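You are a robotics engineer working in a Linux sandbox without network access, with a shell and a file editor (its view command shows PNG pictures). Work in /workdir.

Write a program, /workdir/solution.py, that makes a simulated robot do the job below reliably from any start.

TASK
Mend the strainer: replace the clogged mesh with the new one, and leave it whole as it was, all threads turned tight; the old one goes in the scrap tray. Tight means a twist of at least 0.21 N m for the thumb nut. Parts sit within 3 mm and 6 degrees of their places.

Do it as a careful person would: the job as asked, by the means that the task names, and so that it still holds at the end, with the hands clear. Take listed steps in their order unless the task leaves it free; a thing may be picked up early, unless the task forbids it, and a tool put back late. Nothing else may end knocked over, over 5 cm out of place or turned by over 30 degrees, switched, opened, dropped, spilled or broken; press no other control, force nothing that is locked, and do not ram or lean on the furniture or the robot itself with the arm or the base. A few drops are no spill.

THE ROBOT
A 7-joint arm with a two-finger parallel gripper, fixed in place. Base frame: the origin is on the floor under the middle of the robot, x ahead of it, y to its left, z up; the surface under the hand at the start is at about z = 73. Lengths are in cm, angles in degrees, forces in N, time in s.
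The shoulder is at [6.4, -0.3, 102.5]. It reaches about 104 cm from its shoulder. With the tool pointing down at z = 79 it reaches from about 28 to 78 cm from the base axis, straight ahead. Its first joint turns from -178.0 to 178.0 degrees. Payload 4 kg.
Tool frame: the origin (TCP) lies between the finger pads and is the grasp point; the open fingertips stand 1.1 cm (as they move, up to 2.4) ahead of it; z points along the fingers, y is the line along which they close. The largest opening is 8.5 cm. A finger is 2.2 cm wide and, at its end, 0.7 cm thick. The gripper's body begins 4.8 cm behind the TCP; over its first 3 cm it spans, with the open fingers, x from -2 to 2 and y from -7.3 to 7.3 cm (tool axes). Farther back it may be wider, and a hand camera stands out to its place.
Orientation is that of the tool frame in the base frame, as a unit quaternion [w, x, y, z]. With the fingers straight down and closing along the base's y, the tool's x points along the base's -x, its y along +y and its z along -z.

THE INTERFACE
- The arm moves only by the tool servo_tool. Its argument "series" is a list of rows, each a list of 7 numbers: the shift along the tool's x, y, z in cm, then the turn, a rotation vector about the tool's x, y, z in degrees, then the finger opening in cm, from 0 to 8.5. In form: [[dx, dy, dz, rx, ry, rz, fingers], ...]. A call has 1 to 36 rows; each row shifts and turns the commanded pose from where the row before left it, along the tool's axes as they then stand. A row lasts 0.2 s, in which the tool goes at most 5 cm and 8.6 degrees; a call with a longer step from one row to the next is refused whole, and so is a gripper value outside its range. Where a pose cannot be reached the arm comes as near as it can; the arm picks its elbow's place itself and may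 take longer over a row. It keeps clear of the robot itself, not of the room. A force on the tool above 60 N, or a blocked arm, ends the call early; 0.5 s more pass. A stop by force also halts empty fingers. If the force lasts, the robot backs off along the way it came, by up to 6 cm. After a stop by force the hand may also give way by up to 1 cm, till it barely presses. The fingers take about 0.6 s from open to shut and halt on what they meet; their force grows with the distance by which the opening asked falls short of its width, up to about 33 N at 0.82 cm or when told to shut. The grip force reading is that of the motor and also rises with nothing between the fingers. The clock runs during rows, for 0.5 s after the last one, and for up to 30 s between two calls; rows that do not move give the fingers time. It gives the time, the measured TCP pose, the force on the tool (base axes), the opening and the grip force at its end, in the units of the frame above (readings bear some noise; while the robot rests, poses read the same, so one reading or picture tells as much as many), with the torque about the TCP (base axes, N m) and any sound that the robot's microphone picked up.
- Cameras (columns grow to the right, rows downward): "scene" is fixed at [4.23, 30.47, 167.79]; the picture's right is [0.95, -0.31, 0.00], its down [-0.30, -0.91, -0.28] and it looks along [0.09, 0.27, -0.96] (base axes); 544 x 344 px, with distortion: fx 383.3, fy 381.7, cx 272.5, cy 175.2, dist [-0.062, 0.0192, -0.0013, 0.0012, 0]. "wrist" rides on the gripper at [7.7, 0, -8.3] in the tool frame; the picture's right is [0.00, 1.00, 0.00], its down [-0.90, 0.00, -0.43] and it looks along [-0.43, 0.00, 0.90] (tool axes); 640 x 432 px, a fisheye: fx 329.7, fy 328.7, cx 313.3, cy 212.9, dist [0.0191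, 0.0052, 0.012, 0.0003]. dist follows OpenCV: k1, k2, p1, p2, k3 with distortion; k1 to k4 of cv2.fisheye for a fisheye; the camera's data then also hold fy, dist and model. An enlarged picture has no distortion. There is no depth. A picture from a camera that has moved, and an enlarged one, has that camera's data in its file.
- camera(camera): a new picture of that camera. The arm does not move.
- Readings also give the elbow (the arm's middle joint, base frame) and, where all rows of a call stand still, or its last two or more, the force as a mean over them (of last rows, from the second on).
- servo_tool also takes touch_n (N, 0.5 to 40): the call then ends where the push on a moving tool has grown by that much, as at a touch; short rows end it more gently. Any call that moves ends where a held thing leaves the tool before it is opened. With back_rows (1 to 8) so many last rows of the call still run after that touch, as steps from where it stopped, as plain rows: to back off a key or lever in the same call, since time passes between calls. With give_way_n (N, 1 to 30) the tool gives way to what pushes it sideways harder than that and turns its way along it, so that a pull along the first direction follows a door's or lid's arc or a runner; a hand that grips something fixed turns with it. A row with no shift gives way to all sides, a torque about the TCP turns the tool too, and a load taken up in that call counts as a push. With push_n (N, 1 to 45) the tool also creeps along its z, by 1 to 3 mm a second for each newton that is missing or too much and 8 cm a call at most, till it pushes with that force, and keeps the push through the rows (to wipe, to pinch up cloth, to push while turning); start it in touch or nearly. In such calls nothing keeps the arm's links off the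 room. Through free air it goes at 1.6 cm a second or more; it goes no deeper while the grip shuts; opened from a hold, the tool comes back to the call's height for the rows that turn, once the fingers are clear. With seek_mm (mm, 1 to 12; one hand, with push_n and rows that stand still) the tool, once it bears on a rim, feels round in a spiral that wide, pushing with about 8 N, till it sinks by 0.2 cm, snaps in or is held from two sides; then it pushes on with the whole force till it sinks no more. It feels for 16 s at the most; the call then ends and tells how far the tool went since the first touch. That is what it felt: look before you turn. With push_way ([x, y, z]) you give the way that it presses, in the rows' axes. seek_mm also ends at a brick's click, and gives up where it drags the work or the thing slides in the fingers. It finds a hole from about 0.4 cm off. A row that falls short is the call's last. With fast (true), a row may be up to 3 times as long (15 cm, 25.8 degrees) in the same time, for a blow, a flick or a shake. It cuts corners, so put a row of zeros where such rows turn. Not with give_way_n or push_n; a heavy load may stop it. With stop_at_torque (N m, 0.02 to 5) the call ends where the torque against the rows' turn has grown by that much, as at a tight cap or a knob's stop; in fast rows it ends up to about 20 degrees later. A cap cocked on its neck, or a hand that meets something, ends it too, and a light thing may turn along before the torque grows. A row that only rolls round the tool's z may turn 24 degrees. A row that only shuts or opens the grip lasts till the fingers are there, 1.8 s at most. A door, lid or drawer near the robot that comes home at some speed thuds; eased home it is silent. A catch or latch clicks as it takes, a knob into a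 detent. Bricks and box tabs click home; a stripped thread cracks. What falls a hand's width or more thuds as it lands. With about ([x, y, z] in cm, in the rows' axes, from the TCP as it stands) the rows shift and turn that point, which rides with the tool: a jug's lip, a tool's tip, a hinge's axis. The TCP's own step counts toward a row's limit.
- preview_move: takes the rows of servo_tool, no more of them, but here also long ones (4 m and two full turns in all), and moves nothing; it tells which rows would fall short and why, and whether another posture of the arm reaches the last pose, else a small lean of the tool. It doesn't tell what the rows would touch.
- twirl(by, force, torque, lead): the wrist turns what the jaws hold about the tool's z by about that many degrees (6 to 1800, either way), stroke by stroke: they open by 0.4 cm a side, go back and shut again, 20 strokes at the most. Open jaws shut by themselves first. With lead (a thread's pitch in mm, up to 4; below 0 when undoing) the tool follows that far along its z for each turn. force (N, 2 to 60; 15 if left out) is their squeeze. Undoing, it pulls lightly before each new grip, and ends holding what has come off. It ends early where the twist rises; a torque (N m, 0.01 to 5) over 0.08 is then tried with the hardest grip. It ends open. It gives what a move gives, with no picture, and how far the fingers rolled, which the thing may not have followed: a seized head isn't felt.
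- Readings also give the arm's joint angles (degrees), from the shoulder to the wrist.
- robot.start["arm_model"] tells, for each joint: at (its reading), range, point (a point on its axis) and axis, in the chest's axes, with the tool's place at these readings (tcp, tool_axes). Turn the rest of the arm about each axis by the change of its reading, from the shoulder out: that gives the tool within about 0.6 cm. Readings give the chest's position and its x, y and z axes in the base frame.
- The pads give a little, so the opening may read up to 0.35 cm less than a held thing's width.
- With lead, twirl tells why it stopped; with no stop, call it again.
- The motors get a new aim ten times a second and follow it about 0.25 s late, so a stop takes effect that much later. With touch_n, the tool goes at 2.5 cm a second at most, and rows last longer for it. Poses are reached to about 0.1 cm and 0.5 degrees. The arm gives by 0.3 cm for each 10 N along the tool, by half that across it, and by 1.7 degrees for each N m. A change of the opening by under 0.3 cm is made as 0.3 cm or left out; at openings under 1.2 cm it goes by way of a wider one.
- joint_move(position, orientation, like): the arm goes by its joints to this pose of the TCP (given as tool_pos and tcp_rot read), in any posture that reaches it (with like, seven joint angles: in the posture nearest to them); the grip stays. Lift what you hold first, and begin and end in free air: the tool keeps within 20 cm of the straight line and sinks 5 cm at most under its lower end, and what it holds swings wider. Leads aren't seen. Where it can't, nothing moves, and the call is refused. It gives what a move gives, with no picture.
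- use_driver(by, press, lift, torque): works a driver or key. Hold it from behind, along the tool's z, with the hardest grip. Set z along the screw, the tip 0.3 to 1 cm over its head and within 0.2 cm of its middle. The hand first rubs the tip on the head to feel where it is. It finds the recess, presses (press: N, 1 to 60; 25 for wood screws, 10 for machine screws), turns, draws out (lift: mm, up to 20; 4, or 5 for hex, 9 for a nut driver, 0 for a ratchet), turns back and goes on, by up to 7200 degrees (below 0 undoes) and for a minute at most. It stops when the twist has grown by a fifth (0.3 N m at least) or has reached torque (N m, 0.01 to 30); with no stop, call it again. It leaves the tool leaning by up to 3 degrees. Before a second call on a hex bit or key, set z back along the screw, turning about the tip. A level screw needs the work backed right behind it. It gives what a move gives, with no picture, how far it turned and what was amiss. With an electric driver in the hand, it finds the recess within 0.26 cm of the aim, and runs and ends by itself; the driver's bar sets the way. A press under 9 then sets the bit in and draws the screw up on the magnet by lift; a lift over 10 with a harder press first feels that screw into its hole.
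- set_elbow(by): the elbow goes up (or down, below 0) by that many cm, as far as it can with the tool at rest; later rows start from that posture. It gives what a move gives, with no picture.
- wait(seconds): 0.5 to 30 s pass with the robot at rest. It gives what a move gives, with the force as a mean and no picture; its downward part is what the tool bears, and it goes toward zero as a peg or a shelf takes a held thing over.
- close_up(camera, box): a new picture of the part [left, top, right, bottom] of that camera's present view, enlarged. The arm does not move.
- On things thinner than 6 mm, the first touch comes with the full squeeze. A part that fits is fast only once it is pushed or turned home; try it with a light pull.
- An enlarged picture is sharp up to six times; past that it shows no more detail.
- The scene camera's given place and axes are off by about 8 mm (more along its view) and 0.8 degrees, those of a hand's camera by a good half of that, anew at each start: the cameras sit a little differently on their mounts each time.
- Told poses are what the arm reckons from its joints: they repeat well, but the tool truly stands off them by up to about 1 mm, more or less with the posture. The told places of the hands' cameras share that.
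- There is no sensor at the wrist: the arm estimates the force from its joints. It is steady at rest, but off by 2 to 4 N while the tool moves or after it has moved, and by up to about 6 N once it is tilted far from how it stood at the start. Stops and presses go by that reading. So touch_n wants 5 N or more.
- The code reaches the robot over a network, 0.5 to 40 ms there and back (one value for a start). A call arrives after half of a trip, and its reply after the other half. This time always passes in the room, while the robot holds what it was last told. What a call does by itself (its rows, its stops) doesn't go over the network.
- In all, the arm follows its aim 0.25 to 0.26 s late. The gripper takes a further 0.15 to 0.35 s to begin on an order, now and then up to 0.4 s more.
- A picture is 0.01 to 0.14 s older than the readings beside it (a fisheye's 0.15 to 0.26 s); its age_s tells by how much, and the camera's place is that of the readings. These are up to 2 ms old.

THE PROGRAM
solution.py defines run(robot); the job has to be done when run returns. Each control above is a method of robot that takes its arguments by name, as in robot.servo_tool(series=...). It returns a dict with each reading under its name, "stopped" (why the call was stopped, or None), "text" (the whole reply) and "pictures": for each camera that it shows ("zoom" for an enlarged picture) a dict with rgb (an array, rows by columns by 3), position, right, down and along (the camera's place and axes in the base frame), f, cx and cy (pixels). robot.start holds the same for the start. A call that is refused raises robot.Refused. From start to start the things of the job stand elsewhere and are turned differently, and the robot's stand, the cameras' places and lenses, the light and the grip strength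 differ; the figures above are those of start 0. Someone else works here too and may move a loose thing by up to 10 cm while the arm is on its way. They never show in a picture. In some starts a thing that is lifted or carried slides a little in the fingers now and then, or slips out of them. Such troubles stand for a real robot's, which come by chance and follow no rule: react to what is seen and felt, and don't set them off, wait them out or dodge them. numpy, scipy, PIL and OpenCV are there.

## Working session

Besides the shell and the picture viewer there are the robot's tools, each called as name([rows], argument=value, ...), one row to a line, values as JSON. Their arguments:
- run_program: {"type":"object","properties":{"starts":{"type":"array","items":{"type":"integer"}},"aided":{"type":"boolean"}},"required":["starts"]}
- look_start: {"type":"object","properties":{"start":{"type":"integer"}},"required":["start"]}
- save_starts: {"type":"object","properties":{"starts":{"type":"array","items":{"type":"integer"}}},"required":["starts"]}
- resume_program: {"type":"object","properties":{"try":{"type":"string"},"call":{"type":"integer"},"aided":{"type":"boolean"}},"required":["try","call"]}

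Start 0 reads:
time_s: 0.0
tool_pos: [32.82, 32.19, 110.54]
tcp_rot: [0.0, 0.0, 1.0, 0.0]
wrist_force: [0.2, 0.2, -0.2]
torque: [-0.02, 0.02, 0.0]
finger_gap: 8.51
finger_force: 0.0
joint angles: [52.0, 14.4, 2.6, 78.7, -0.6, 86.9, 130.6]
elbow: [12.9, 7.88, 143.22]
chest position: [-0.0, -0.01, 102.47]
chest axes: [[1.0, -0.0004, 0.0], [0.0004, 1.0, 0.0], [0.0, 0.0, 1.0]]
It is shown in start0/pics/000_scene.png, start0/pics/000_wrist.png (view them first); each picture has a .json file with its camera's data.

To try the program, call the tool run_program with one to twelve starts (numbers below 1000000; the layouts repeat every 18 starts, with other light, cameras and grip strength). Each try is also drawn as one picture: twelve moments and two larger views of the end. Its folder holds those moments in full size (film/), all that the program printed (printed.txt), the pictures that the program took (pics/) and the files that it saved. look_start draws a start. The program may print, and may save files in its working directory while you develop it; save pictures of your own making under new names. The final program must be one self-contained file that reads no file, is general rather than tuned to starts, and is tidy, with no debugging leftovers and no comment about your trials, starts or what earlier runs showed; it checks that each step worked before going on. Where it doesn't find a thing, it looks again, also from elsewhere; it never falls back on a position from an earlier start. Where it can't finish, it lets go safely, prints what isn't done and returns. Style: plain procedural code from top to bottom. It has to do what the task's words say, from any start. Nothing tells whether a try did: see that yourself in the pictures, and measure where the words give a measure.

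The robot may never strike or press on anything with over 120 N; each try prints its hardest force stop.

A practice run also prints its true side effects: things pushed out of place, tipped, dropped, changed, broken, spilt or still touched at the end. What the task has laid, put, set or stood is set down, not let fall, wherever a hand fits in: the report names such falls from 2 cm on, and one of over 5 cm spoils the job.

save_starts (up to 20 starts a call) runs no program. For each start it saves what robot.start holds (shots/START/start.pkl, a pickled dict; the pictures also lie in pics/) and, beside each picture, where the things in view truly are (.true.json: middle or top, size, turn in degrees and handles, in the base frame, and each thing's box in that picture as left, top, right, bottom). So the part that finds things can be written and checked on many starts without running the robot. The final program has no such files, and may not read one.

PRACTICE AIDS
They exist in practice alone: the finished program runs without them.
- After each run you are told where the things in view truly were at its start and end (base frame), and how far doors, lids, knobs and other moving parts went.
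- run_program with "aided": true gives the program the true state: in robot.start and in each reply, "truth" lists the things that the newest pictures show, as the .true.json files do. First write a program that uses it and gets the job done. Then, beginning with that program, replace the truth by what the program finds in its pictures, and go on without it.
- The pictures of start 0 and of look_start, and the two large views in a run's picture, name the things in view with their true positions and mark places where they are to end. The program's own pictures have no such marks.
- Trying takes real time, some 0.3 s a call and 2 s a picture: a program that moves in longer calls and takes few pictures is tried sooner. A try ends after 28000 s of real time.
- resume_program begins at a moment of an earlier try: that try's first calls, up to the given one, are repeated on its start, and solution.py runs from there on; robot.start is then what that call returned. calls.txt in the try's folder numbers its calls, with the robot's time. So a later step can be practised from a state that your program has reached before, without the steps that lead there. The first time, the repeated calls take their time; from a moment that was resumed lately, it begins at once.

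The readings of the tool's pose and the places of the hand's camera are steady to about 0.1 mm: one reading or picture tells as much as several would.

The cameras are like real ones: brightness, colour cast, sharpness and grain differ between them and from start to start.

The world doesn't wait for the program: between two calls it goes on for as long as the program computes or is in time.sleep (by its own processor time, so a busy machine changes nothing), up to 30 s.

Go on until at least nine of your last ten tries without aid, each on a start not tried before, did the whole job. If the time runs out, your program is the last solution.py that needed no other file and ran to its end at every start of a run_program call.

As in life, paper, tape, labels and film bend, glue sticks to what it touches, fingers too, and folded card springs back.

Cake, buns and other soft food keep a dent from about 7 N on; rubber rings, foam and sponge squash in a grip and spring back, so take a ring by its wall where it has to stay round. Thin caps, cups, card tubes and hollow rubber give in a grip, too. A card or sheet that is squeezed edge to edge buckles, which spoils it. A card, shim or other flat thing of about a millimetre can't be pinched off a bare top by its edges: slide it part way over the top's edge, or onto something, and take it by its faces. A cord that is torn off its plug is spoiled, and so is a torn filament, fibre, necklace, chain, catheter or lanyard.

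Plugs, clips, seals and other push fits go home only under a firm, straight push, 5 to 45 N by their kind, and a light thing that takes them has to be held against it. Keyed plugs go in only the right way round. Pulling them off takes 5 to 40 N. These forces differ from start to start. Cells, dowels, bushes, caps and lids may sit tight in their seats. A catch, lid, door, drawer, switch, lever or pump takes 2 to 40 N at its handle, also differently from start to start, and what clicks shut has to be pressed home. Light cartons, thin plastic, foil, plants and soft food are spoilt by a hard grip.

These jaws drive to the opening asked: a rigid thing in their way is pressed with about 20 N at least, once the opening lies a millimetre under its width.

```bash
cd /workdir; ls -laR . | head -50; cat start0/pics/*.json; nproc; python3 -c "import cv2, scipy, numpy, sys; print(cv2.__version__, scipy.__version__, numpy.__version__, sys.version)"
```

```text
.:
total 16
drwxr-xr-x  4 agent agent 4096 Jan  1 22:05 .
drwxr-xr-x 22 root  root  4096 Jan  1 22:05 ..
drwxr-xr-x  2 agent agent 4096 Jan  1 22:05 pics
drwxr-xr-x  3 agent agent 4096 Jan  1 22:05 start0

./pics:
total 8
drwxr-xr-x 2 agent agent 4096 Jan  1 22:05 .
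drwxr-xr-x 4 agent agent 4096 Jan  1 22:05 ..

./start0:
total 12
drwxr-xr-x 3 agent agent 4096 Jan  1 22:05 .
drwxr-xr-x 4 agent agent 4096 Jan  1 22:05 ..
drwxr-xr-x 2 agent agent 4096 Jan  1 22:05 pics

./start0/pics:
total 576
drwxr-xr-x 2 agent agent   4096 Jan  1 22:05 .
drwxr-xr-x 3 agent agent   4096 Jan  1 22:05 ..
-rw-r--r-- 1 agent agent    273 Jan  1  1970 000_scene.json
-rw-r--r-- 1 agent agent 261719 Jan  1  1970 000_scene.png
-rw-r--r-- 1 agent agent    267 Jan  1  1970 000_wrist.json
-rw-r--r-- 1 agent agent 307210 Jan  1  1970 000_wrist.png
{"position": [4.23, 30.47, 167.79], "right": [0.9507, -0.3101, 0.0], "down": [-0.2976, -0.9124, -0.2811], "along": [0.0871, 0.2672, -0.9597], "f": 383.3, "cx": 272.5, "cy": 175.2, "fy": 381.7, "dist": [-0.062, 0.0192, -0.0013, 0.0012, 0], "model": "radial", "age_s": 0.088}{"position": [25.2, 32.1, 118.85], "right": [-0.0001, 1.0, -0.0001], "down": [0.9032, 0.0002, 0.4292], "along": [0.4292, -0.0001, -0.9032], "f": 329.7, "cx": 313.3, "cy": 212.9, "fy": 328.7, "dist": [0.0191, 0.0052, 0.012, 0.0003], "model": "fisheye", "age_s": 0.186}2
4.12.0 1.16.1 2.3.5 3.13.15 (main, Aug  5 2026, 12:25:43) [GCC 15.3.0]
```

View /workdir/start0/pics/000_scene.png

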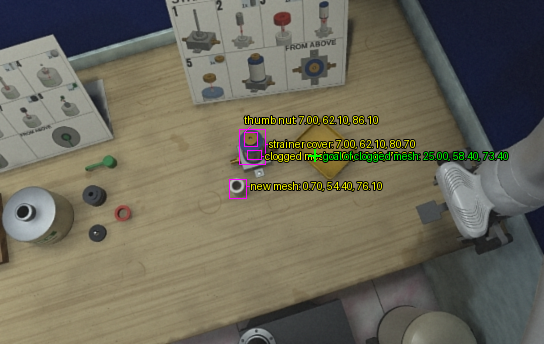

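View /workdir/start0/pics/000_wrist.png

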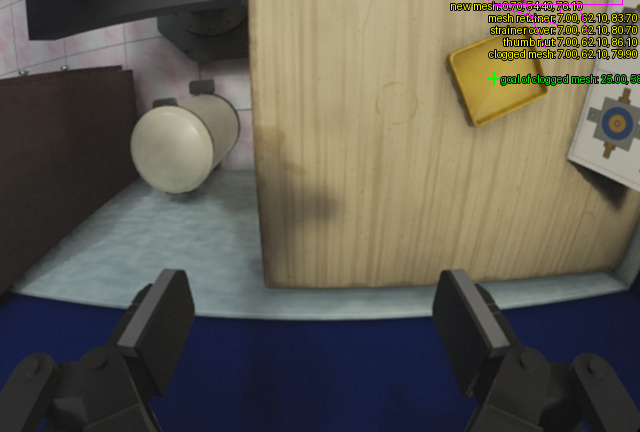

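save_starts(starts=[0,1,2,3,4,5,6,7,8,9,10,11,12,13,14,15,16,17])

```text
shots/0: start.pkl, pics/000_scene.true.json, pics/000_wrist.true.json
shots/1: start.pkl, pics/000_scene.true.json, pics/000_wrist.true.json
shots/2: start.pkl, pics/000_scene.true.json, pics/000_wrist.true.json
shots/3: start.pkl, pics/000_scene.true.json, pics/000_wrist.true.json
shots/4: start.pkl, pics/000_scene.true.json, pics/000_wrist.true.json
shots/5: start.pkl, pics/000_scene.true.json, pics/000_wrist.true.json
shots/6: start.pkl, pics/000_scene.true.json, pics/000_wrist.true.json
shots/7: start.pkl, pics/000_scene.true.json, pics/000_wrist.true.json
shots/8: start.pkl, pics/000_scene.true.json, pics/000_wrist.true.json
shots/9: start.pkl, pics/000_scene.true.json, pics/000_wrist.true.json
shots/10: start.pkl, pics/000_scene.true.json, pics/000_wrist.true.json
shots/11: start.pkl, pics/000_scene.true.json, pics/000_wrist.true.json
shots/12: start.pkl, pics/000_scene.true.json, pics/000_wrist.true.json
shots/13: start.pkl, pics/000_scene.true.json, pics/000_wrist.true.json
shots/14: start.pkl, pics/000_scene.true.json, pics/000_wrist.true.json
shots/15: start.pkl, pics/000_scene.true.json, pics/000_wrist.true.json
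shots/16: start.pkl, pics/000_scene.true.json, pics/000_wrist.true.json
shots/17: start.pkl, pics/000_scene.true.json, pics/000_wrist.true.json
```

```bash
cd /workdir; ls -R shots/0; cat shots/0/pics/000_scene.true.json; echo; python3 -c "
import pickle
d=pickle.load(open('shots/0/start.pkl','rb'))
for k,v in d.items():
    if k=='pictures':
        for c,p in v.items():
            print(c,{a:(b if a!='rgb' else b.shape) for a,b in p.items()})
    else: print(k,':',v)
"
```

```text
shots/0:
pics
start.pkl

shots/0/pics:
000_scene.json
000_scene.png
000_scene.true.json
000_wrist.json
000_wrist.png
000_wrist.true.json
{"time_s": 0.0, "things": [{"name": "new mesh", "centre": [0.7, 54.4, 76.1], "size": [3.6, 3.6, 6.2], "yaw": -81.0, "tilt": 0, "foot_top_z": [73.0, 79.2], "box": [229, 179, 246, 198]}, {"name": "mesh retainer", "centre": [7.0, 62.1, 83.7], "size": [3.8, 3.8, 1.4], "yaw": 0.0, "tilt": 0, "foot_top_z": [83.0, 84.4]}, {"name": "strainer cover", "centre": [7.0, 62.1, 80.7], "size": [5.6, 5.6, 9.4], "yaw": 0.0, "tilt": 0, "foot_top_z": [76.0, 85.3], "box": [239, 129, 265, 164]}, {"name": "thumb nut", "centre": [7.0, 62.1, 86.1], "size": [3.2, 3.2, 1.6], "yaw": 0.0, "tilt": 0, "foot_top_z": [85.3, 86.9], "box": [244, 132, 257, 146]}, {"name": "clogged mesh", "centre": [7.0, 62.1, 79.9], "size": [3.6, 3.6, 6.2], "yaw": 0.0, "tilt": 0, "foot_top_z": [76.8, 83.0], "box": [247, 150, 261, 159]}, {"name": "scrap", "top": [25.0, 58.4, 73.4], "size": [10.4, 13.4], "yaw": 28.0}]}
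stopped : None
text : time_s: 0.0
tool_pos: [32.82, 32.19, 110.54]
tcp_rot: [0.0, 0.0, 1.0, 0.0]
wrist_force: [0.2, 0.2, -0.2]
torque: [-0.02, 0.02, 0.0]
finger_gap: 8.51
finger_force: 0.0
joint angles: [52.0, 14.4, 2.6, 78.7, -0.6, 86.9, 130.6]
elbow: [12.9, 7.88, 143.22]
chest position: [-0.0, -0.01, 102.47]
chest axes: [[1.0, -0.0004, 0.0], [0.0004, 1.0, 0.0], [0.0, 0.0, 1.0]]
time_s : 0.0
tool_pos : [32.82, 32.19, 110.54]
tcp_rot : [0.0, 0.0, 1.0, 0.0]
wrist_force : [0.2, 0.2, -0.2]
torque : [-0.02, 0.02, 0.0]
finger_gap : 8.51
finger_force : 0.0
joint angles : [52.0, 14.4, 2.6, 78.7, -0.6, 86.9, 130.6]
elbow : [12.9, 7.88, 143.22]
chest position : [-0.0, -0.01, 102.47]
chest axes : [[1.0, -0.0004, 0.0], [0.0004, 1.0, 0.0], [0.0, 0.0, 1.0]]
scene {'position': array([  4.23,  30.47, 167.79]), 'right': array([ 0.9507, -0.3101,  0.    ]), 'down': array([-0.2976, -0.9124, -0.2811]), 'along': array([ 0.0871,  0.2672, -0.9597]), 'f': 383.3, 'cx': 272.5, 'cy': 175.2, 'fy': 381.7, 'dist': array([-0.062 ,  0.0192, -0.0013,  0.0012,  0.    ]), 'model': 'radial', 'age_s': 0.088, 'rgb': (344, 544, 3)}
wrist {'position': array([ 25.2 ,  32.1 , 118.85]), 'right': array([-1.e-04,  1.e+00, -1.e-04]), 'down': array([9.032e-01, 2.000e-04, 4.292e-01]), 'along': array([ 4.292e-01, -1.000e-04, -9.032e-01]), 'f': 329.7, 'cx': 313.3, 'cy': 212.9, 'fy': 328.7, 'dist': array([0.0191, 0.0052, 0.012 , 0.0003]), 'model': 'fisheye', 'age_s': 0.186, 'rgb': (432, 640, 3)}
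arm_model : {'at': [51.97, 14.41, 2.62, 78.71, -0.62, 86.9, 130.62], 'range': [[-175.0, 175.0], [-126.0, 126.0], [-175.0, 175.0], [2.0, 145.0], [-175.0, 175.0], [-117.0, 117.0], [-175.0, 175.0]], 'point': [[6.0, 0.0, -12.84], [6.42, -0.33, 0.0], [10.15, 3.4, 20.38], [12.89, 7.94, 40.74], [25.96, 24.15, 39.61], [32.83, 32.2, 39.03], [32.82, 32.2, 22.29]], 'axis': [[0.0, 0.0, 1.0], [-0.7876, 0.6161, 0.0], [-0.1533, -0.196, -0.9685], [-0.7595, 0.6504, -0.0114], [-0.6499, -0.7581, 0.0543], [-0.7592, 0.6509, -0.0005], [-0.0003, 0.0005, 1.0]], 'slides': [False, False, False, False, False, False, False], 'tcp': [32.82, 32.19, 8.08], 'tool_axes': [[-1.0, -0.0003, -0.0003], [-0.0003, 1.0, -0.0005], [0.0003, -0.0005, -1.0]]}
```

```bash
cd /workdir; mkdir -p dev; python3 -c "
import pickle, numpy as np, cv2
ims=[]
for s in range(18):
    d=pickle.load(open(f'shots/{s}/start.pkl','rb'))
    im=d['pictures']['scene']['rgb'].copy()
    print(s, im.shape, d['tool_pos'], d['tcp_rot'], d['pictures']['scene']['position'], d['pictures']['scene']['along'], d['pictures']['scene']['f'])
    im=cv2.resize(im,(544,344))
    cv2.putText(im,str(s),(5,25),0,1,(255,0,0),2)
    ims.append(im)
for k in range(2):
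    g=np.vstack([np.hstack(ims[k*9+i*3:k*9+i*3+3]) for i in range(3)])
    cv2.imwrite(f'dev/sheet{k}.png',g[...,::-1])
"
```

```text
0 (344, 544, 3) [32.82, 32.19, 110.54] [0.0, 0.0, 1.0, 0.0] [  4.23  30.47 167.79] [ 0.0871  0.2672 -0.9597] 383.3
1 (344, 544, 3) [13.53, 35.05, 109.6] [0.0, 0.0, 1.0, -0.001] [ 43.69  17.59 173.64] [-0.0514  0.2258 -0.9728] 365.1
2 (344, 544, 3) [45.48, 10.6, 109.18] [0.001, 0.001, 1.0, 0.0] [ 35.98  -8.78 174.83] [ 0.1307 -0.0443 -0.9904] 343.3
3 (344, 544, 3) [46.55, 13.95, 108.87] [0.0, -0.001, 1.0, 0.0] [ 22.08 -16.94 171.88] [ 0.3195  0.091  -0.9432] 438.4
4 (344, 544, 3) [28.39, 37.7, 106.72] [0.0, 0.0, 1.0, 0.0] [ -8.53  58.08 137.03] [ 0.7521 -0.3109 -0.5811] 418.4
5 (344, 544, 3) [37.11, -27.13, 114.6] [0.0, 0.0, 1.0, 0.0] [ 29.96 -15.99 166.3 ] [ 0.361   0.0067 -0.9325] 438.4
6 (344, 544, 3) [41.36, 10.38, 114.01] [0.001, 0.0, 1.0, 0.0] [ 40.73  12.95 168.36] [ 0.139   0.3272 -0.9347] 438.4
7 (344, 544, 3) [31.18, 34.14, 104.92] [0.0, 0.0, 1.0, 0.001] [ 40.68  22.41 168.76] [ 0.2055  0.1425 -0.9682] 438.4
8 (344, 544, 3) [45.65, -5.53, 112.47] [-0.001, 0.0, 1.0, -0.001] [ 33.17  53.69 144.87] [ 0.2545 -0.6909 -0.6767] 368.1
9 (344, 544, 3) [-10.81, -35.96, 114.29] [0.0, 0.0, 1.0, 0.0] [ -7.85 -56.58 174.9 ] [ 0.2636 -0.0669 -0.9623] 438.4
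10 (344, 544, 3) [45.6, -5.53, 107.45] [-0.001, 0.001, 1.0, -0.001] [ 19.18 -46.75 141.88] [ 0.5201  0.6267 -0.5803] 438.4
11 (344, 544, 3) [7.31, 36.91, 113.04] [0.0, 0.001, 1.0, 0.001] [ 32.12  27.31 181.79] [ 0.1208  0.0375 -0.992 ] 349.1
12 (344, 544, 3) [45.97, -0.18, 108.2] [-0.001, -0.001, 1.0, -0.001] [ 27.73 -40.15 200.93] [ 0.3222  0.2136 -0.9223] 438.4
13 (344, 544, 3) [44.9, 9.99, 108.38] [0.0, 0.0, 1.0, 0.0] [ 13.56 -13.4  198.19] [ 0.4078 -0.0026 -0.9131] 438.4
14 (344, 544, 3) [12.82, -41.72, 106.37] [0.0, 0.0, 1.0, 0.0] [-16.98 -55.08 170.56] [ 4.331e-01 -8.000e-04 -9.014e-01] 438.4
15 (344, 544, 3) [25.33, -27.84, 115.37] [0.0, -0.001, 1.0, 0.0] [ 30.24  -1.97 173.82] [ 0.1915 -0.0292 -0.9811] 344.5
16 (344, 544, 3) [44.78, 17.3, 110.04] [0.0, 0.0, 1.0, 0.0] [ 34.18 -17.33 172.7 ] [ 0.2303  0.0355 -0.9725] 438.4
17 (344, 544, 3) [45.65, 5.56, 110.88] [0.001, 0.0, 1.0, 0.0] [ 21.    35.05 170.81] [ 0.2547 -0.0302 -0.9665] 420.3
```

View /workdir/dev/sheet0.png

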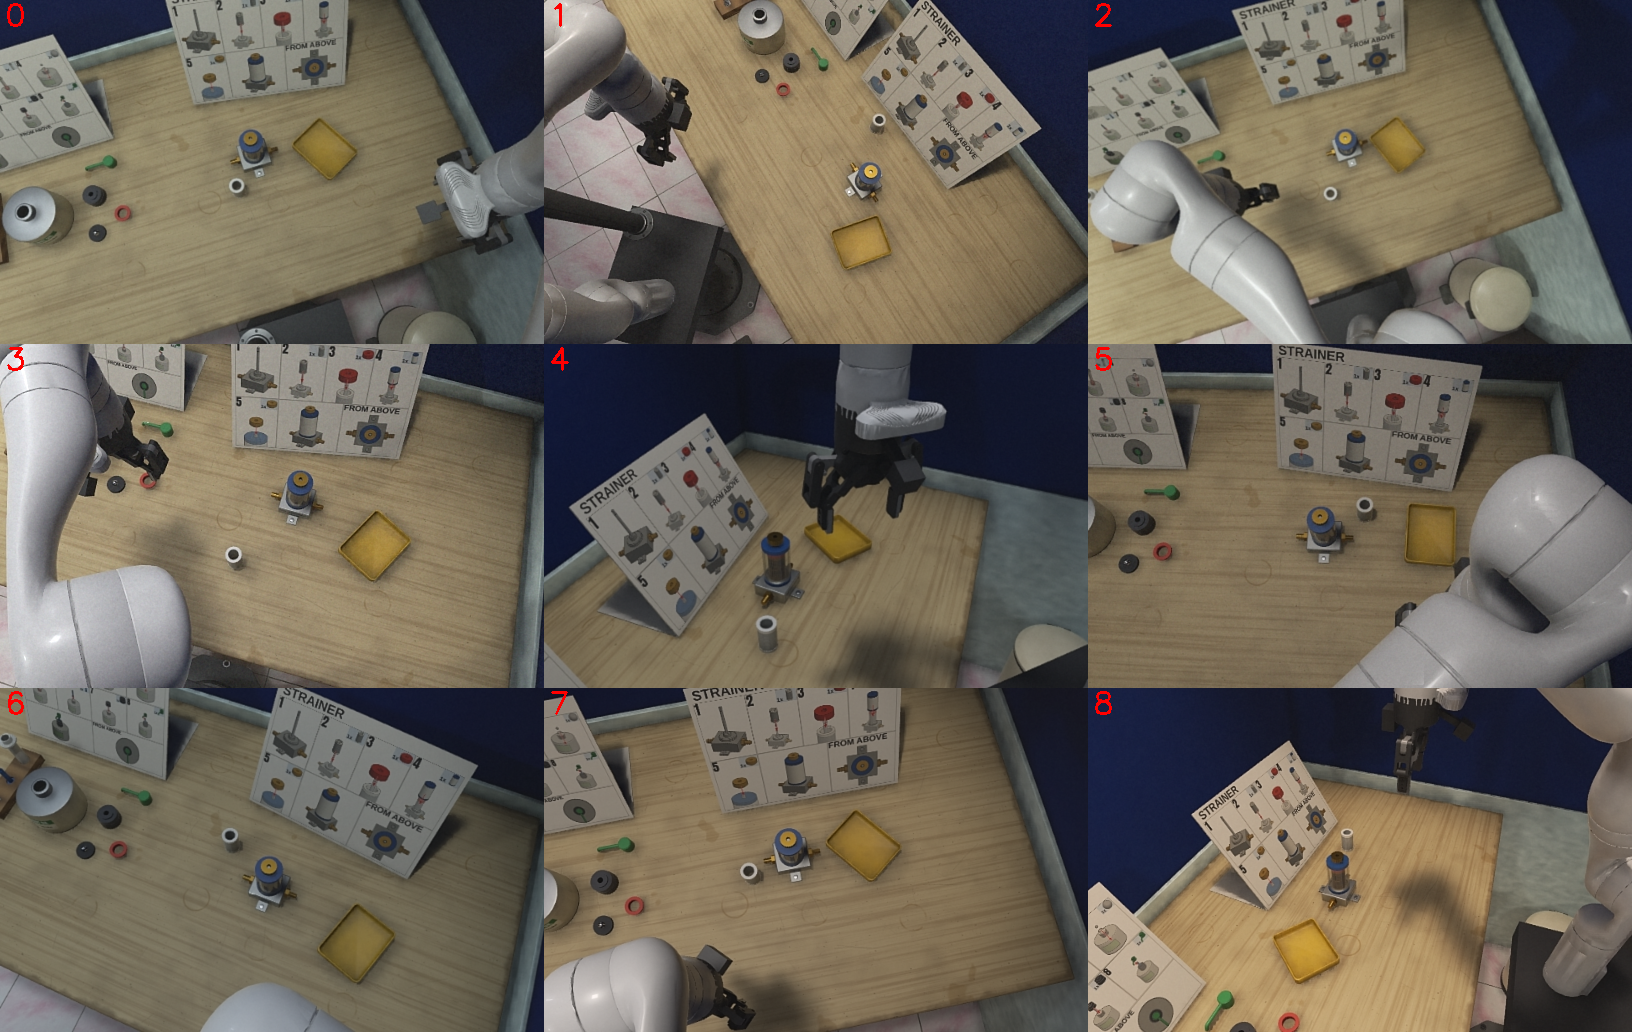

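View /workdir/dev/sheet1.png

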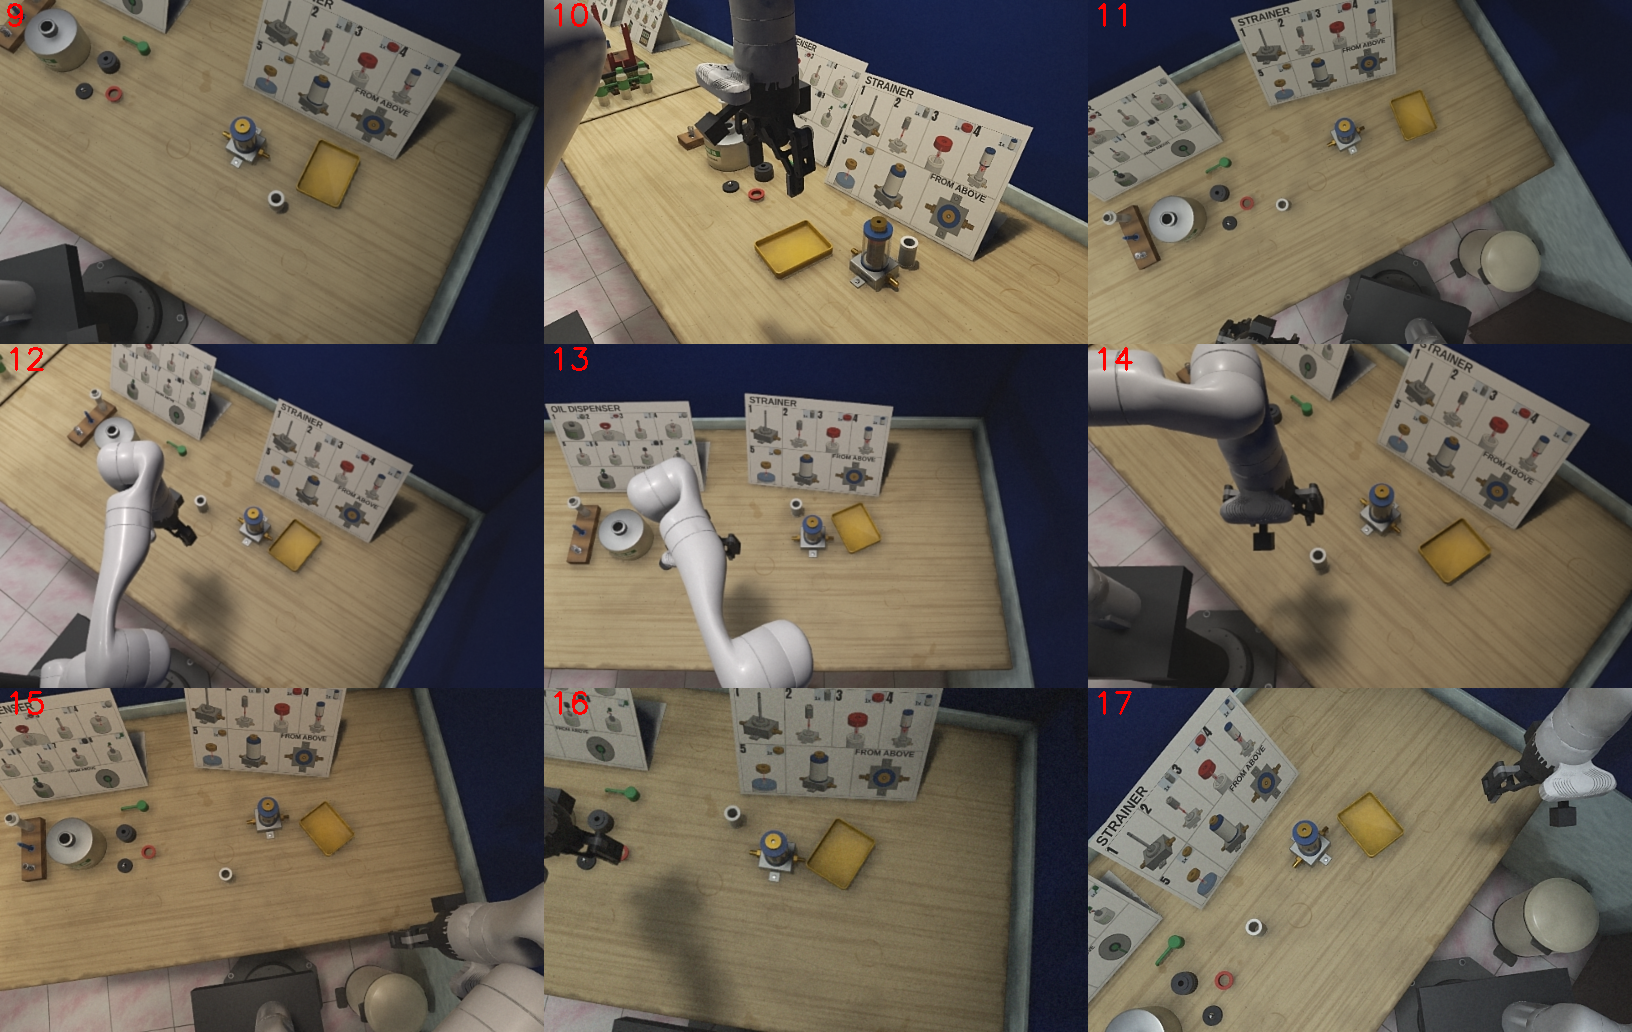

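```bash
cd /workdir; python3 -c "
import json
for s in range(18):
    d=json.load(open(f'shots/{s}/pics/000_scene.true.json'))
    print(s)
    for t in d['things']:
        print('   ',t['name'],t.get('centre',t.get('top')),t['size'],t['yaw'],t.get('foot_top_z'), {k:v for k,v in t.items() if k not in ('name','centre','top','size','yaw','foot_top_z','tilt','box')} or '')
"
```

```text
0
    new mesh [0.7, 54.4, 76.1] [3.6, 3.6, 6.2] -81.0 [73.0, 79.2] 
    mesh retainer [7.0, 62.1, 83.7] [3.8, 3.8, 1.4] 0.0 [83.0, 84.4] 
    strainer cover [7.0, 62.1, 80.7] [5.6, 5.6, 9.4] 0.0 [76.0, 85.3] 
    thumb nut [7.0, 62.1, 86.1] [3.2, 3.2, 1.6] 0.0 [85.3, 86.9] 
    clogged mesh [7.0, 62.1, 79.9] [3.6, 3.6, 6.2] 0.0 [76.8, 83.0] 
    scrap [25.0, 58.4, 73.4] [10.4, 13.4] 28.0 None 
1
    new mesh [52.6, 59.8, 76.1] [3.6, 3.6, 6.2] 152.0 [73.0, 79.2] 
    mesh retainer [52.4, 42.5, 83.7] [3.8, 3.8, 1.4] -45.0 [83.0, 84.4] 
    strainer cover [52.4, 42.5, 80.7] [5.6, 5.6, 9.4] -45.0 [76.0, 85.3] 
    thumb nut [52.4, 42.5, 86.1] [3.2, 3.2, 1.6] -45.0 [85.3, 86.9] 
    clogged mesh [52.4, 42.5, 79.9] [3.6, 3.6, 6.2] -45.0 [76.8, 83.0] 
    scrap [54.8, 26.2, 73.4] [10.4, 13.4] -58.0 None 
2
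    new mesh [45.3, -3.4, 76.1] [3.6, 3.6, 6.2] -23.0 [73.0, 79.2] 
    strainer cover [57.1, -12.0, 80.7] [5.6, 5.6, 9.4] -90.0 [76.0, 85.3] 
    thumb nut [57.1, -12.0, 86.1] [3.2, 3.2, 1.6] -90.0 [85.3, 86.9] 
    clogged mesh [57.1, -12.0, 79.9] [3.6, 3.6, 6.2] -90.0 [76.8, 83.0] 
    scrap [53.2, -26.4, 73.4] [10.4, 13.4] -70.0 None 
    neck seal [52.6, 24.5, 73.6] [4.2, 4.2, 1.2] -90.0 [73.0, 74.2] 
    valve ball [49.6, 32.0, 74.3] [1.4, 1.4, 1.4] -90.0 [73.6, 75.0] 
    screw collar [59.1, 30.5, 74.8] [5.2, 5.2, 3.6] 90.0 [73.0, 76.6] 
    ball rest [49.6, 32.0, 73.4] [4.4, 4.4, 0.8] 90.0 [73.0, 73.8] 
    pump head [67.1, 27.7, 74.3] [3.0, 8.4, 2.6] -180.0 [73.0, 75.6] 
3
    new mesh [44.2, -2.0, 76.1] [3.6, 3.6, 6.2] -126.0 [73.0, 79.2] 
    strainer cover [62.1, -12.0, 80.7] [5.6, 5.6, 9.4] -90.0 [76.0, 85.3] 
    thumb nut [62.1, -12.0, 86.1] [3.2, 3.2, 1.6] -90.0 [85.3, 86.9] 
    clogged mesh [62.1, -12.0, 79.9] [3.6, 3.6, 6.2] -90.0 [76.8, 83.0] 
    scrap [56.4, -32.0, 73.4] [10.4, 13.4] -119.0 None 
    neck seal [57.6, 24.5, 73.6] [4.2, 4.2, 1.2] -90.0 [73.0, 74.2] 
    valve ball [54.6, 32.0, 74.3] [1.4, 1.4, 1.4] -90.0 [73.6, 75.0] 
    ball rest [54.6, 32.0, 73.4] [4.4, 4.4, 0.8] 90.0 [73.0, 73.8] 
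    screw collar [64.1, 30.5, 74.8] [5.2, 5.2, 3.6] 90.0 [73.0, 76.6] 
    pump head [72.1, 27.7, 74.3] [3.0, 8.4, 2.6] -180.0 [73.0, 75.6] 
4
    new mesh [38.8, 48.7, 76.1] [3.6, 3.6, 6.2] 16.0 [73.0, 79.2] 
    mesh retainer [52.4, 42.5, 83.7] [3.8, 3.8, 1.4] -45.0 [83.0, 84.4] 
    strainer cover [52.4, 42.5, 80.7] [5.6, 5.6, 9.4] -45.0 [76.0, 85.3] 
    thumb nut [52.4, 42.5, 86.1] [3.2, 3.2, 1.6] -45.0 [85.3, 86.9] 
    clogged mesh [52.4, 42.5, 79.9] [3.6, 3.6, 6.2] -45.0 [76.8, 83.0] 
    scrap [62.3, 24.4, 73.4] [10.4, 13.4] -78.0 None 
    neck seal [23.4, 65.1, 73.6] [4.2, 4.2, 1.2] -45.0 [73.0, 74.2] 
5
    new mesh [68.3, -15.7, 76.1] [3.6, 3.6, 6.2] 34.0 [73.0, 79.2] 
    strainer cover [62.1, -7.0, 80.7] [5.6, 5.6, 9.4] -90.0 [76.0, 85.3] 
    thumb nut [62.1, -7.0, 86.1] [3.2, 3.2, 1.6] -90.0 [85.3, 86.9] 
    clogged mesh [62.1, -7.0, 79.9] [3.6, 3.6, 6.2] -90.0 [76.8, 83.0] 
    scrap [63.6, -30.6, 73.4] [10.4, 13.4] -93.0 None 
6
    new mesh [48.4, 55.6, 76.1] [3.6, 3.6, 6.2] 163.0 [73.0, 79.2] 
    strainer cover [52.4, 42.5, 80.7] [5.6, 5.6, 9.4] -45.0 [76.0, 85.3] 
    thumb nut [52.4, 42.5, 86.1] [3.2, 3.2, 1.6] -45.0 [85.3, 86.9] 
    clogged mesh [52.4, 42.5, 79.9] [3.6, 3.6, 6.2] -45.0 [76.8, 83.0] 
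    scrap [64.5, 23.6, 73.4] [10.4, 13.4] -65.0 None 
7
    new mesh [50.7, 47.2, 76.1] [3.6, 3.6, 6.2] 129.0 [73.0, 79.2] 
    mesh retainer [59.5, 42.5, 83.7] [3.8, 3.8, 1.4] -45.0 [83.0, 84.4] 
    strainer cover [59.5, 42.5, 80.7] [5.6, 5.6, 9.4] -45.0 [76.0, 85.3] 
    thumb nut [59.5, 42.5, 86.1] [3.2, 3.2, 1.6] -45.0 [85.3, 86.9] 
    clogged mesh [59.5, 42.5, 79.9] [3.6, 3.6, 6.2] -45.0 [76.8, 83.0] 
    scrap [70.6, 30.6, 73.4] [10.4, 13.4] -7.0 None 
    neck seal [30.5, 65.1, 73.6] [4.2, 4.2, 1.2] -45.0 [73.0, 74.2] 
8
    new mesh [67.4, -25.7, 76.1] [3.6, 3.6, 6.2] -158.0 [73.0, 79.2] 
    strainer cover [62.1, -7.0, 80.7] [5.6, 5.6, 9.4] -90.0 [76.0, 85.3] 
    thumb nut [62.1, -7.0, 86.1] [3.2, 3.2, 1.6] -90.0 [85.3, 86.9] 
    clogged mesh [62.1, -7.0, 79.9] [3.6, 3.6, 6.2] -90.0 [76.8, 83.0] 
    scrap [62.2, 12.8, 73.4] [10.4, 13.4] -128.0 None 
9
    new mesh [12.7, -62.7, 76.1] [3.6, 3.6, 6.2] -162.0 [73.0, 79.2] 
    strainer cover [28.3, -59.5, 80.7] [5.6, 5.6, 9.4] -135.0 [76.0, 85.3] 
    thumb nut [28.3, -59.5, 86.1] [3.2, 3.2, 1.6] -135.0 [85.3, 86.9] 
    clogged mesh [28.3, -59.5, 79.9] [3.6, 3.6, 6.2] -135.0 [76.8, 83.0] 
    scrap [16.4, -76.5, 73.4] [10.4, 13.4] -131.0 None 
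10
    new mesh [74.1, -9.7, 76.1] [3.6, 3.6, 6.2] -147.0 [73.0, 79.2] 
    mesh retainer [67.1, -7.0, 83.7] [3.8, 3.8, 1.4] -90.0 [83.0, 84.4] 
    strainer cover [67.1, -7.0, 80.7] [5.6, 5.6, 9.4] -90.0 [76.0, 85.3] 
    thumb nut [67.1, -7.0, 86.1] [3.2, 3.2, 1.6] -90.0 [85.3, 86.9] 
    clogged mesh [67.1, -7.0, 79.9] [3.6, 3.6, 6.2] -90.0 [76.8, 83.0] 
    scrap [58.0, 8.3, 73.4] [10.4, 13.4] -96.0 None 
    scrap tray [58.0, 8.3, 74.1] [11.0, 14.0, 2.2] -96.0 [73.0, 75.2] 
11
    new mesh [30.0, 49.9, 76.1] [3.6, 3.6, 6.2] -180.0 [73.0, 79.2] 
    mesh retainer [55.9, 39.0, 83.7] [3.8, 3.8, 1.4] -45.0 [83.0, 84.4] 
    strainer cover [55.9, 39.0, 80.7] [5.6, 5.6, 9.4] -45.0 [76.0, 85.3] 
    thumb nut [55.9, 39.0, 86.1] [3.2, 3.2, 1.6] -45.0 [85.3, 86.9] 
    clogged mesh [55.9, 39.0, 79.9] [3.6, 3.6, 6.2] -45.0 [76.8, 83.0] 
    scrap [69.0, 20.9, 73.4] [10.4, 13.4] -52.0 None 
12
    new mesh [64.2, 11.4, 76.1] [3.6, 3.6, 6.2] -15.0 [73.0, 79.2] 
    strainer cover [67.1, -7.0, 80.7] [5.6, 5.6, 9.4] -90.0 [76.0, 85.3] 
    thumb nut [67.1, -7.0, 86.1] [3.2, 3.2, 1.6] -90.0 [85.3, 86.9] 
    clogged mesh [67.1, -7.0, 79.9] [3.6, 3.6, 6.2] -90.0 [76.8, 83.0] 
    scrap [69.6, -20.1, 73.4] [10.4, 13.4] -95.0 None 
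13
    new mesh [71.5, -7.0, 76.1] [3.6, 3.6, 6.2] -18.0 [73.0, 79.2] 
    strainer cover [62.1, -12.0, 80.7] [5.6, 5.6, 9.4] -90.0 [76.0, 85.3] 
    thumb nut [62.1, -12.0, 86.1] [3.2, 3.2, 1.6] -90.0 [85.3, 86.9] 
    clogged mesh [62.1, -12.0, 79.9] [3.6, 3.6, 6.2] -90.0 [76.8, 83.0] 
    scrap [65.7, -25.1, 73.4] [10.4, 13.4] -65.0 None 
    neck seal [57.6, 24.5, 73.6] [4.2, 4.2, 1.2] -90.0 [73.0, 74.2] 
    valve ball [54.6, 32.0, 74.3] [1.4, 1.4, 1.4] -90.0 [73.6, 75.0] 
    ball rest [54.6, 32.0, 73.4] [4.4, 4.4, 0.8] 90.0 [73.0, 73.8] 
    screw collar [64.1, 30.5, 74.8] [5.2, 5.2, 3.6] 90.0 [73.0, 76.6] 
14
    new mesh [16.6, -45.1, 76.1] [3.6, 3.6, 6.2] -84.0 [73.0, 79.2] 
    strainer cover [28.3, -59.5, 80.7] [5.6, 5.6, 9.4] -135.0 [76.0, 85.3] 
    thumb nut [28.3, -59.5, 86.1] [3.2, 3.2, 1.6] -135.0 [85.3, 86.9] 
    clogged mesh [28.3, -59.5, 79.9] [3.6, 3.6, 6.2] -135.0 [76.8, 83.0] 
    scrap [19.1, -76.6, 73.4] [10.4, 13.4] -146.0 None 
15
    new mesh [46.7, 7.2, 76.1] [3.6, 3.6, 6.2] -46.0 [73.0, 79.2] 
    strainer cover [62.1, -7.0, 80.7] [5.6, 5.6, 9.4] -90.0 [76.0, 85.3] 
    thumb nut [62.1, -7.0, 86.1] [3.2, 3.2, 1.6] -90.0 [85.3, 86.9] 
    clogged mesh [62.1, -7.0, 79.9] [3.6, 3.6, 6.2] -90.0 [76.8, 83.0] 
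    scrap [56.8, -24.0, 73.4] [10.4, 13.4] -60.0 None 
16
    new mesh [64.4, 4.1, 76.1] [3.6, 3.6, 6.2] 119.0 [73.0, 79.2] 
    strainer cover [57.1, -7.0, 80.7] [5.6, 5.6, 9.4] -90.0 [76.0, 85.3] 
    thumb nut [57.1, -7.0, 86.1] [3.2, 3.2, 1.6] -90.0 [85.3, 86.9] 
    clogged mesh [57.1, -7.0, 79.9] [3.6, 3.6, 6.2] -90.0 [76.8, 83.0] 
    scrap [60.0, -21.3, 73.4] [10.4, 13.4] -114.0 None 
    neck seal [52.6, 29.5, 73.6] [4.2, 4.2, 1.2] -90.0 [73.0, 74.2] 
    valve ball [49.6, 37.0, 74.3] [1.4, 1.4, 1.4] -90.0 [73.6, 75.0] 
    ball rest [49.6, 37.0, 73.4] [4.4, 4.4, 0.8] 90.0 [73.0, 73.8] 
    screw collar [59.1, 35.5, 74.8] [5.2, 5.2, 3.6] 90.0 [73.0, 76.6] 
    pump head [67.1, 32.7, 74.3] [3.0, 8.4, 2.6] -180.0 [73.0, 75.6] 
17
    new mesh [34.0, 56.4, 76.1] [3.6, 3.6, 6.2] 27.0 [73.0, 79.2] 
    mesh retainer [52.4, 42.5, 83.7] [3.8, 3.8, 1.4] -45.0 [83.0, 84.4] 
    strainer cover [52.4, 42.5, 80.7] [5.6, 5.6, 9.4] -45.0 [76.0, 85.3] 
    thumb nut [52.4, 42.5, 86.1] [3.2, 3.2, 1.6] -45.0 [85.3, 86.9] 
    clogged mesh [52.4, 42.5, 79.9] [3.6, 3.6, 6.2] -45.0 [76.8, 83.0] 
    scrap [56.5, 27.3, 73.4] [10.4, 13.4] -59.0 None 
    scrap tray [56.5, 27.3, 74.1] [11.0, 14.0, 2.2] -59.0 [73.0, 75.2] 
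```

```bash
cd /workdir; cat > dev/lib.py <<'EOF'
import numpy as np, cv2, pickle
from scipy.spatial.transform import Rotation as Rot

def rotm(q):
    return Rot.from_quat([q[1],q[2],q[3],q[0]]).as_matrix()
def quat(R):
    x,y,z,w=Rot.from_matrix(R).as_quat()
    return [float(w),float(x),float(y),float(z)]
def down(yaw, tilt=0.0):
    R0=np.array([[-1,0,0],[0,1,0],[0,0,-1.0]])
    return Rot.from_euler('z',yaw,degrees=True).as_matrix()@R0@Rot.from_euler('y',tilt,degrees=True).as_matrix()
def project(pic,P):
    P=np.atleast_2d(np.asarray(P,float))-pic['position']
    x,y,z=P@pic['right'],P@pic['down'],P@pic['along']
    m=pic.get('model'); fx=pic['f']; fy=pic.get('fy',fx)
    if m=='fisheye':
        r=np.hypot(x,y)+1e-12; t=np.arctan2(r,z); k=pic['dist']
        td=t*(1+k[0]*t**2+k[1]*t**4+k[2]*t**6+k[3]*t**8)
        a,b=x/r*td,y/r*td
    else:
        a,b=x/z,y/z
        if m=='radial':
            k1,k2,p1,p2,k3=pic['dist']; r2=a*a+b*b; g=1+k1*r2+k2*r2**2+k3*r2**3
            a,b=a*g+2*p1*a*b+p2*(r2+2*a*a), b*g+p1*(r2+2*b*b)+2*p2*a*b
    return np.stack([fx*a+pic['cx'],fy*b+pic['cy']],-1)
EOF
cat > solution.py <<'EOF'
import numpy as np, cv2, pickle
from scipy.spatial.transform import Rotation as Rot
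EOF
cat dev/lib.py > solution.py
cat >> solution.py <<'EOF'

S={}
def rows_to(p,R,gap,step=4.5,astep=8.0):
    p0,R0=S['p'],S['R']
    rv=Rot.from_matrix(R0.T@R).as_rotvec()
    n=int(max(1,np.ceil(np.linalg.norm(p-p0)/step),np.ceil(np.degrees(np.linalg.norm(rv))/astep)))
    rows=[];Rc=R0
    for i in range(n):
        d=Rc.T@((p-p0)/n)
        rows.append([*map(float,d),*map(float,np.degrees(rv/n)),gap])
        Rc=Rc@Rot.from_rotvec(rv/n).as_matrix()
    return rows
def note(r):
    S['p']=np.array(r['tool_pos'],float);S['R']=rotm(r['tcp_rot']);return r
def go(robot,p,R,gap):
    rows=rows_to(np.array(p,float),R,gap)
    for i in range(0,len(rows),36):
        r=note(robot.servo_tool(series=rows[i:i+36]))
    print('go',np.round(p,2),'->',r['tool_pos'],r['stopped'],r['joint angles'],list(r.get('pictures',{})))
    return r
def run(robot):
    note(robot.start)
    T={t['name']:t for t in (robot.start['truth'] if isinstance(robot.start['truth'],list) else robot.start['truth']['things'])}
    print(robot.start['truth'])
    c=np.array(T['thumb nut']['centre'])
    sc=robot.start['pictures']['scene']
    u,v=project(sc,c-[0,0,5])[0]
    r=robot.close_up(camera='scene',box=[int(u-45),int(v-40),int(u+45),int(v+40)])
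    print(r['text'],{k:(v if k!='rgb' else v.shape) for k,v in r['pictures']['zoom'].items()})
    r=robot.close_up(camera='scene',box=[280,60,500,270])
    yaw=np.degrees(np.arctan2(c[1],c[0]))
    e=np.array([c[0],c[1],0])/np.hypot(c[0],c[1])
    r=go(robot,c+[0,0,18]-e*3,down(yaw),8.5)
    print(r['text'])
    robot.camera(camera='wrist')
    r=go(robot,c+[0,0,5],down(yaw),8.5)
    r=robot.camera(camera='wrist')
    print(r['text'])
    u,v=project(r['pictures']['wrist'],c-[0,0,3])[0]
    r=robot.close_up(camera='wrist',box=[int(u-110),int(v-110),int(u+110),int(v+110)])
    print(r['text'],{k:(v if k!='rgb' else v.shape) for k,v in r['pictures']['zoom'].items()})
    r=go(robot,c+[0,0,8]-e*10,down(yaw),8.5)
    r=go(robot,c+[0,0,0]-e*12,down(yaw,-25),8.5)
    r=robot.camera(camera='wrist')
    u,v=project(r['pictures']['wrist'],c-[0,0,5])[0]
    r=robot.close_up(camera='wrist',box=[int(u-130),int(v-130),int(u+130),int(v+130)])
    r=go(robot,c+[0,0,16]-e*2,down(yaw,-35),8.5)
    r=robot.camera(camera='wrist')
    r=robot.close_up(camera='wrist',box=[120,0,520,300])
EOF
```

```text
(no output)
```

run_program(starts=[10], aided=true)

```text
start 10: the program crashed; ended at 6 s after 11 calls; force stops 0; side effects: none; picture: runs/002_start10/film.png
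truly, at the start (base frame, cm): new mesh middle [74.1, -9.7, 76.1], turned -147.0 degrees; mesh retainer middle [67.1, -7.0, 83.7], turned -90.0 degrees; strainer cover middle [67.1, -7.0, 80.7], turned -90.0 degrees; thumb nut middle [67.1, -7.0, 86.1], turned -90.0 degrees; clogged mesh middle [67.1, -7.0, 79.9], turned -90.0 degrees; scrap top [58.0, 8.3, 73.4], turned -96.0 degrees; scrap tray middle [58.0, 8.3, 74.1], turned -96.0 degrees
truly, at the end (base frame, cm): new mesh middle [74.1, -9.7, 76.1], turned -147.0 degrees; mesh retainer middle [67.1, -7.0, 83.7], turned -90.0 degrees; strainer cover middle [67.1, -7.0, 80.7], turned -90.0 degrees; thumb nut middle [67.1, -7.0, 86.1], turned -90.0 degrees; clogged mesh middle [67.1, -7.0, 79.9], turned -90.0 degrees; scrap top [58.0, 8.3, 73.4], turned -96.0 degrees; scrap tray middle [58.0, 8.3, 74.1], turned -96.0 degrees; leaflet middle [91.6, 3.3, 86.3], turned -82.0 degrees; neck seal middle [62.6, 29.5, 73.6], turned -90.0 degrees; pump head middle [77.1, 32.7, 74.3], turned -180.0 degrees; valve ball middle [59.6, 37.0, 74.3], turned -90.0 degrees; ball rest middle [59.6, 37.0, 73.4], turned 90.0 degrees; screw collar middle [69.1, 35.5, 74.8], turned 90.0 degrees
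1, -7.0, 86.1], 'size': [3.2, 3.2, 1.6], 'yaw': -90.0, 'tilt': 0, 'foot_top_z': [85.3, 86.9]}, {'name': 'clogged mesh', 'centre': [67.1, -7.0, 79.9], 'size': [3.6, 3.6, 6.2], 'yaw': -90.0, 'tilt': 0, 'foot_top_z': [76.8, 83.0]}, {'name': 'scrap', 'top': [58.0, 8.3, 73.4], 'size': [10.4, 13.4], 'yaw': -96.0}, {'name': 'scrap tray', 'centre': [58.0, 8.3, 74.1], 'size': [11.0, 14.0, 2.2], 'yaw': -96.0, 'tilt': 0, 'foot_top_z': [73.0, 75.2]}]
4.26 times; it has an f, cx and cy of its own {'position': array([ 19.18, -46.75, 141.88]), 'right': array([ 0.7696, -0.6386,  0.    ]), 'down': array([-0.3705, -0.4465, -0.8144]), 'along': array([ 0.5201,  0.6267, -0.5803]), 'f': 1866.3, 'cx': 21.5, 'cy': -132.0, 'age_s': 0.076, 'rgb': (346, 544, 3)}
go [ 64.12  -6.69 104.1 ] -> [64.13, -6.7, 104.19] None [-28.0, 52.9, -70.2, 48.0, 50.0, 101.4, 156.6] []
time_s: 2.3
tool_pos: [64.13, -6.7, 104.19]
tcp_rot: [0.002, 0.051, 0.999, 0.002]
wrist_force: [-1.3, -0.3, 1.6]
torque: [0.22, -0.14, -0.05]
finger_gap: 8.53
finger_force: 0.2
joint angles: [-28.0, 52.9, -70.2, 48.0, 50.0, 101.4, 156.6]
elbow: [34.9, -16.42, 128.3]
joints allow a turn about the tool's z of: [360.0, -20.0]
chest position: [-0.0, -0.01, 102.48]
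chest axes: [[1.0, 0.0, 0.0], [0.0, 1.0, 0.0], [0.0, 0.0, 1.0]]
go [67.1 -7.  91.1] -> [67.11, -6.94, 91.05] None [-28.8, 63.0, -68.2, 56.1, 55.9, 89.1, 152.4] []
taken
2.70 times; it has an f, cx and cy of its own {'position': array([59.5 , -6.21, 99.35]), 'right': array([ 0.1039,  0.9946, -0.0039]), 'down': array([ 0.8991, -0.0922,  0.4278]), 'along': array([ 0.4251, -0.048 , -0.9039]), 'f': 888.7, 'cx': 317.6, 'cy': 322.6, 'age_s': 0.226, 'rgb': (640, 640, 3)}
go [57.15 -5.96 94.1 ] -> [57.03, -5.98, 94.14] None [-40.9, 53.2, -74.0, 80.2, 51.1, 83.4, 142.4] []
go [55.16 -5.75 86.1 ] -> [55.24, -5.7, 86.07] None [-49.4, 45.8, -65.4, 117.7, 83.5, 41.9, 107.3] []
Traceback (most recent call last):
  File "solution.py", line 71, in run
    r=robot.close_up(camera='wrist',box=[int(u-130),int(v-130),int(u+130),int(v+130)])
Refused: 440 is not a number from 0 to 432
```

```bash
cd /workdir; ls -R runs/002_start10; cat runs/002_start10/calls.txt; head -c 1500 runs/002_start10/printed.txt
```

```text
runs/002_start10:
calls.txt
film
film.png
pics
printed.txt
solution.py

runs/002_start10/film:
00_0s.png
01_0s.png
02_0s.png
03_6s.png
04_6s.png
05_6s.png
06_6s.png
07_6s.png
08_6s.png
09_6s.png
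10_6s.png
11_6s.png

runs/002_start10/pics:
000_scene.json
000_scene.png
000_wrist.json
000_wrist.png
001_zoom.json
001_zoom.png
002_zoom.json
002_zoom.png
004_wrist.json
004_wrist.png
006_wrist.json
006_wrist.png
007_zoom.json
007_zoom.png
011_wrist.json
011_wrist.png
1 0.0 s close_up
2 0.1 s close_up
3 2.3 s servo_tool
4 2.3 s camera
5 3.6 s servo_tool
6 3.6 s camera
7 3.6 s close_up
8 4.8 s servo_tool
9 6.2 s servo_tool
10 6.2 s camera
[{'name': 'new mesh', 'centre': [74.1, -9.7, 76.1], 'size': [3.6, 3.6, 6.2], 'yaw': -147.0, 'tilt': 0, 'foot_top_z': [73.0, 79.2]}, {'name': 'mesh retainer', 'centre': [67.1, -7.0, 83.7], 'size': [3.8, 3.8, 1.4], 'yaw': -90.0, 'tilt': 0, 'foot_top_z': [83.0, 84.4]}, {'name': 'strainer cover', 'centre': [67.1, -7.0, 80.7], 'size': [5.6, 5.6, 9.4], 'yaw': -90.0, 'tilt': 0, 'foot_top_z': [76.0, 85.3]}, {'name': 'thumb nut', 'centre': [67.1, -7.0, 86.1], 'size': [3.2, 3.2, 1.6], 'yaw': -90.0, 'tilt': 0, 'foot_top_z': [85.3, 86.9]}, {'name': 'clogged mesh', 'centre': [67.1, -7.0, 79.9], 'size': [3.6, 3.6, 6.2], 'yaw': -90.0, 'tilt': 0, 'foot_top_z': [76.8, 83.0]}, {'name': 'scrap', 'top': [58.0, 8.3, 73.4], 'size': [10.4, 13.4], 'yaw': -96.0}, {'name': 'scrap tray', 'centre': [58.0, 8.3, 74.1], 'size': [11.0, 14.0, 2.2], 'yaw': -96.0, 'tilt': 0, 'foot_top_z': [73.0, 75.2]}]
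4.26 times; it has an f, cx and cy of its own {'position': array([ 19.18, -46.75, 141.88]), 'right': array([ 0.7696, -0.6386,  0.    ]), 'down': array([-0.3705, -0.4465, -0.8144]), 'along': array([ 0.5201,  0.6267, -0.5803]), 'f': 1866.3, 'cx': 21.5, 'cy': -132.0, 'age_s': 0.076, 'rgb': (346, 544, 3)}
go [ 64.12  -6.69 104.1 ] -> [64.13, -6.7, 104.19] None [-28.0, 52.9, -70.2, 48.0, 50.0, 101.4, 156.6] []
time_s: 2.3
tool_pos: [64.13, -6.7, 104.19]
tcp_rot: [0.002, 0.051, 0.999, 0.002]
wrist_force: [-1.3, -0.3, 1.6]
torque: [0.22, -0.14, -0.05]
finger_gap: 8.53
finger_force: 0.2
joint angles: [-28.0, 52.9, -70.
```

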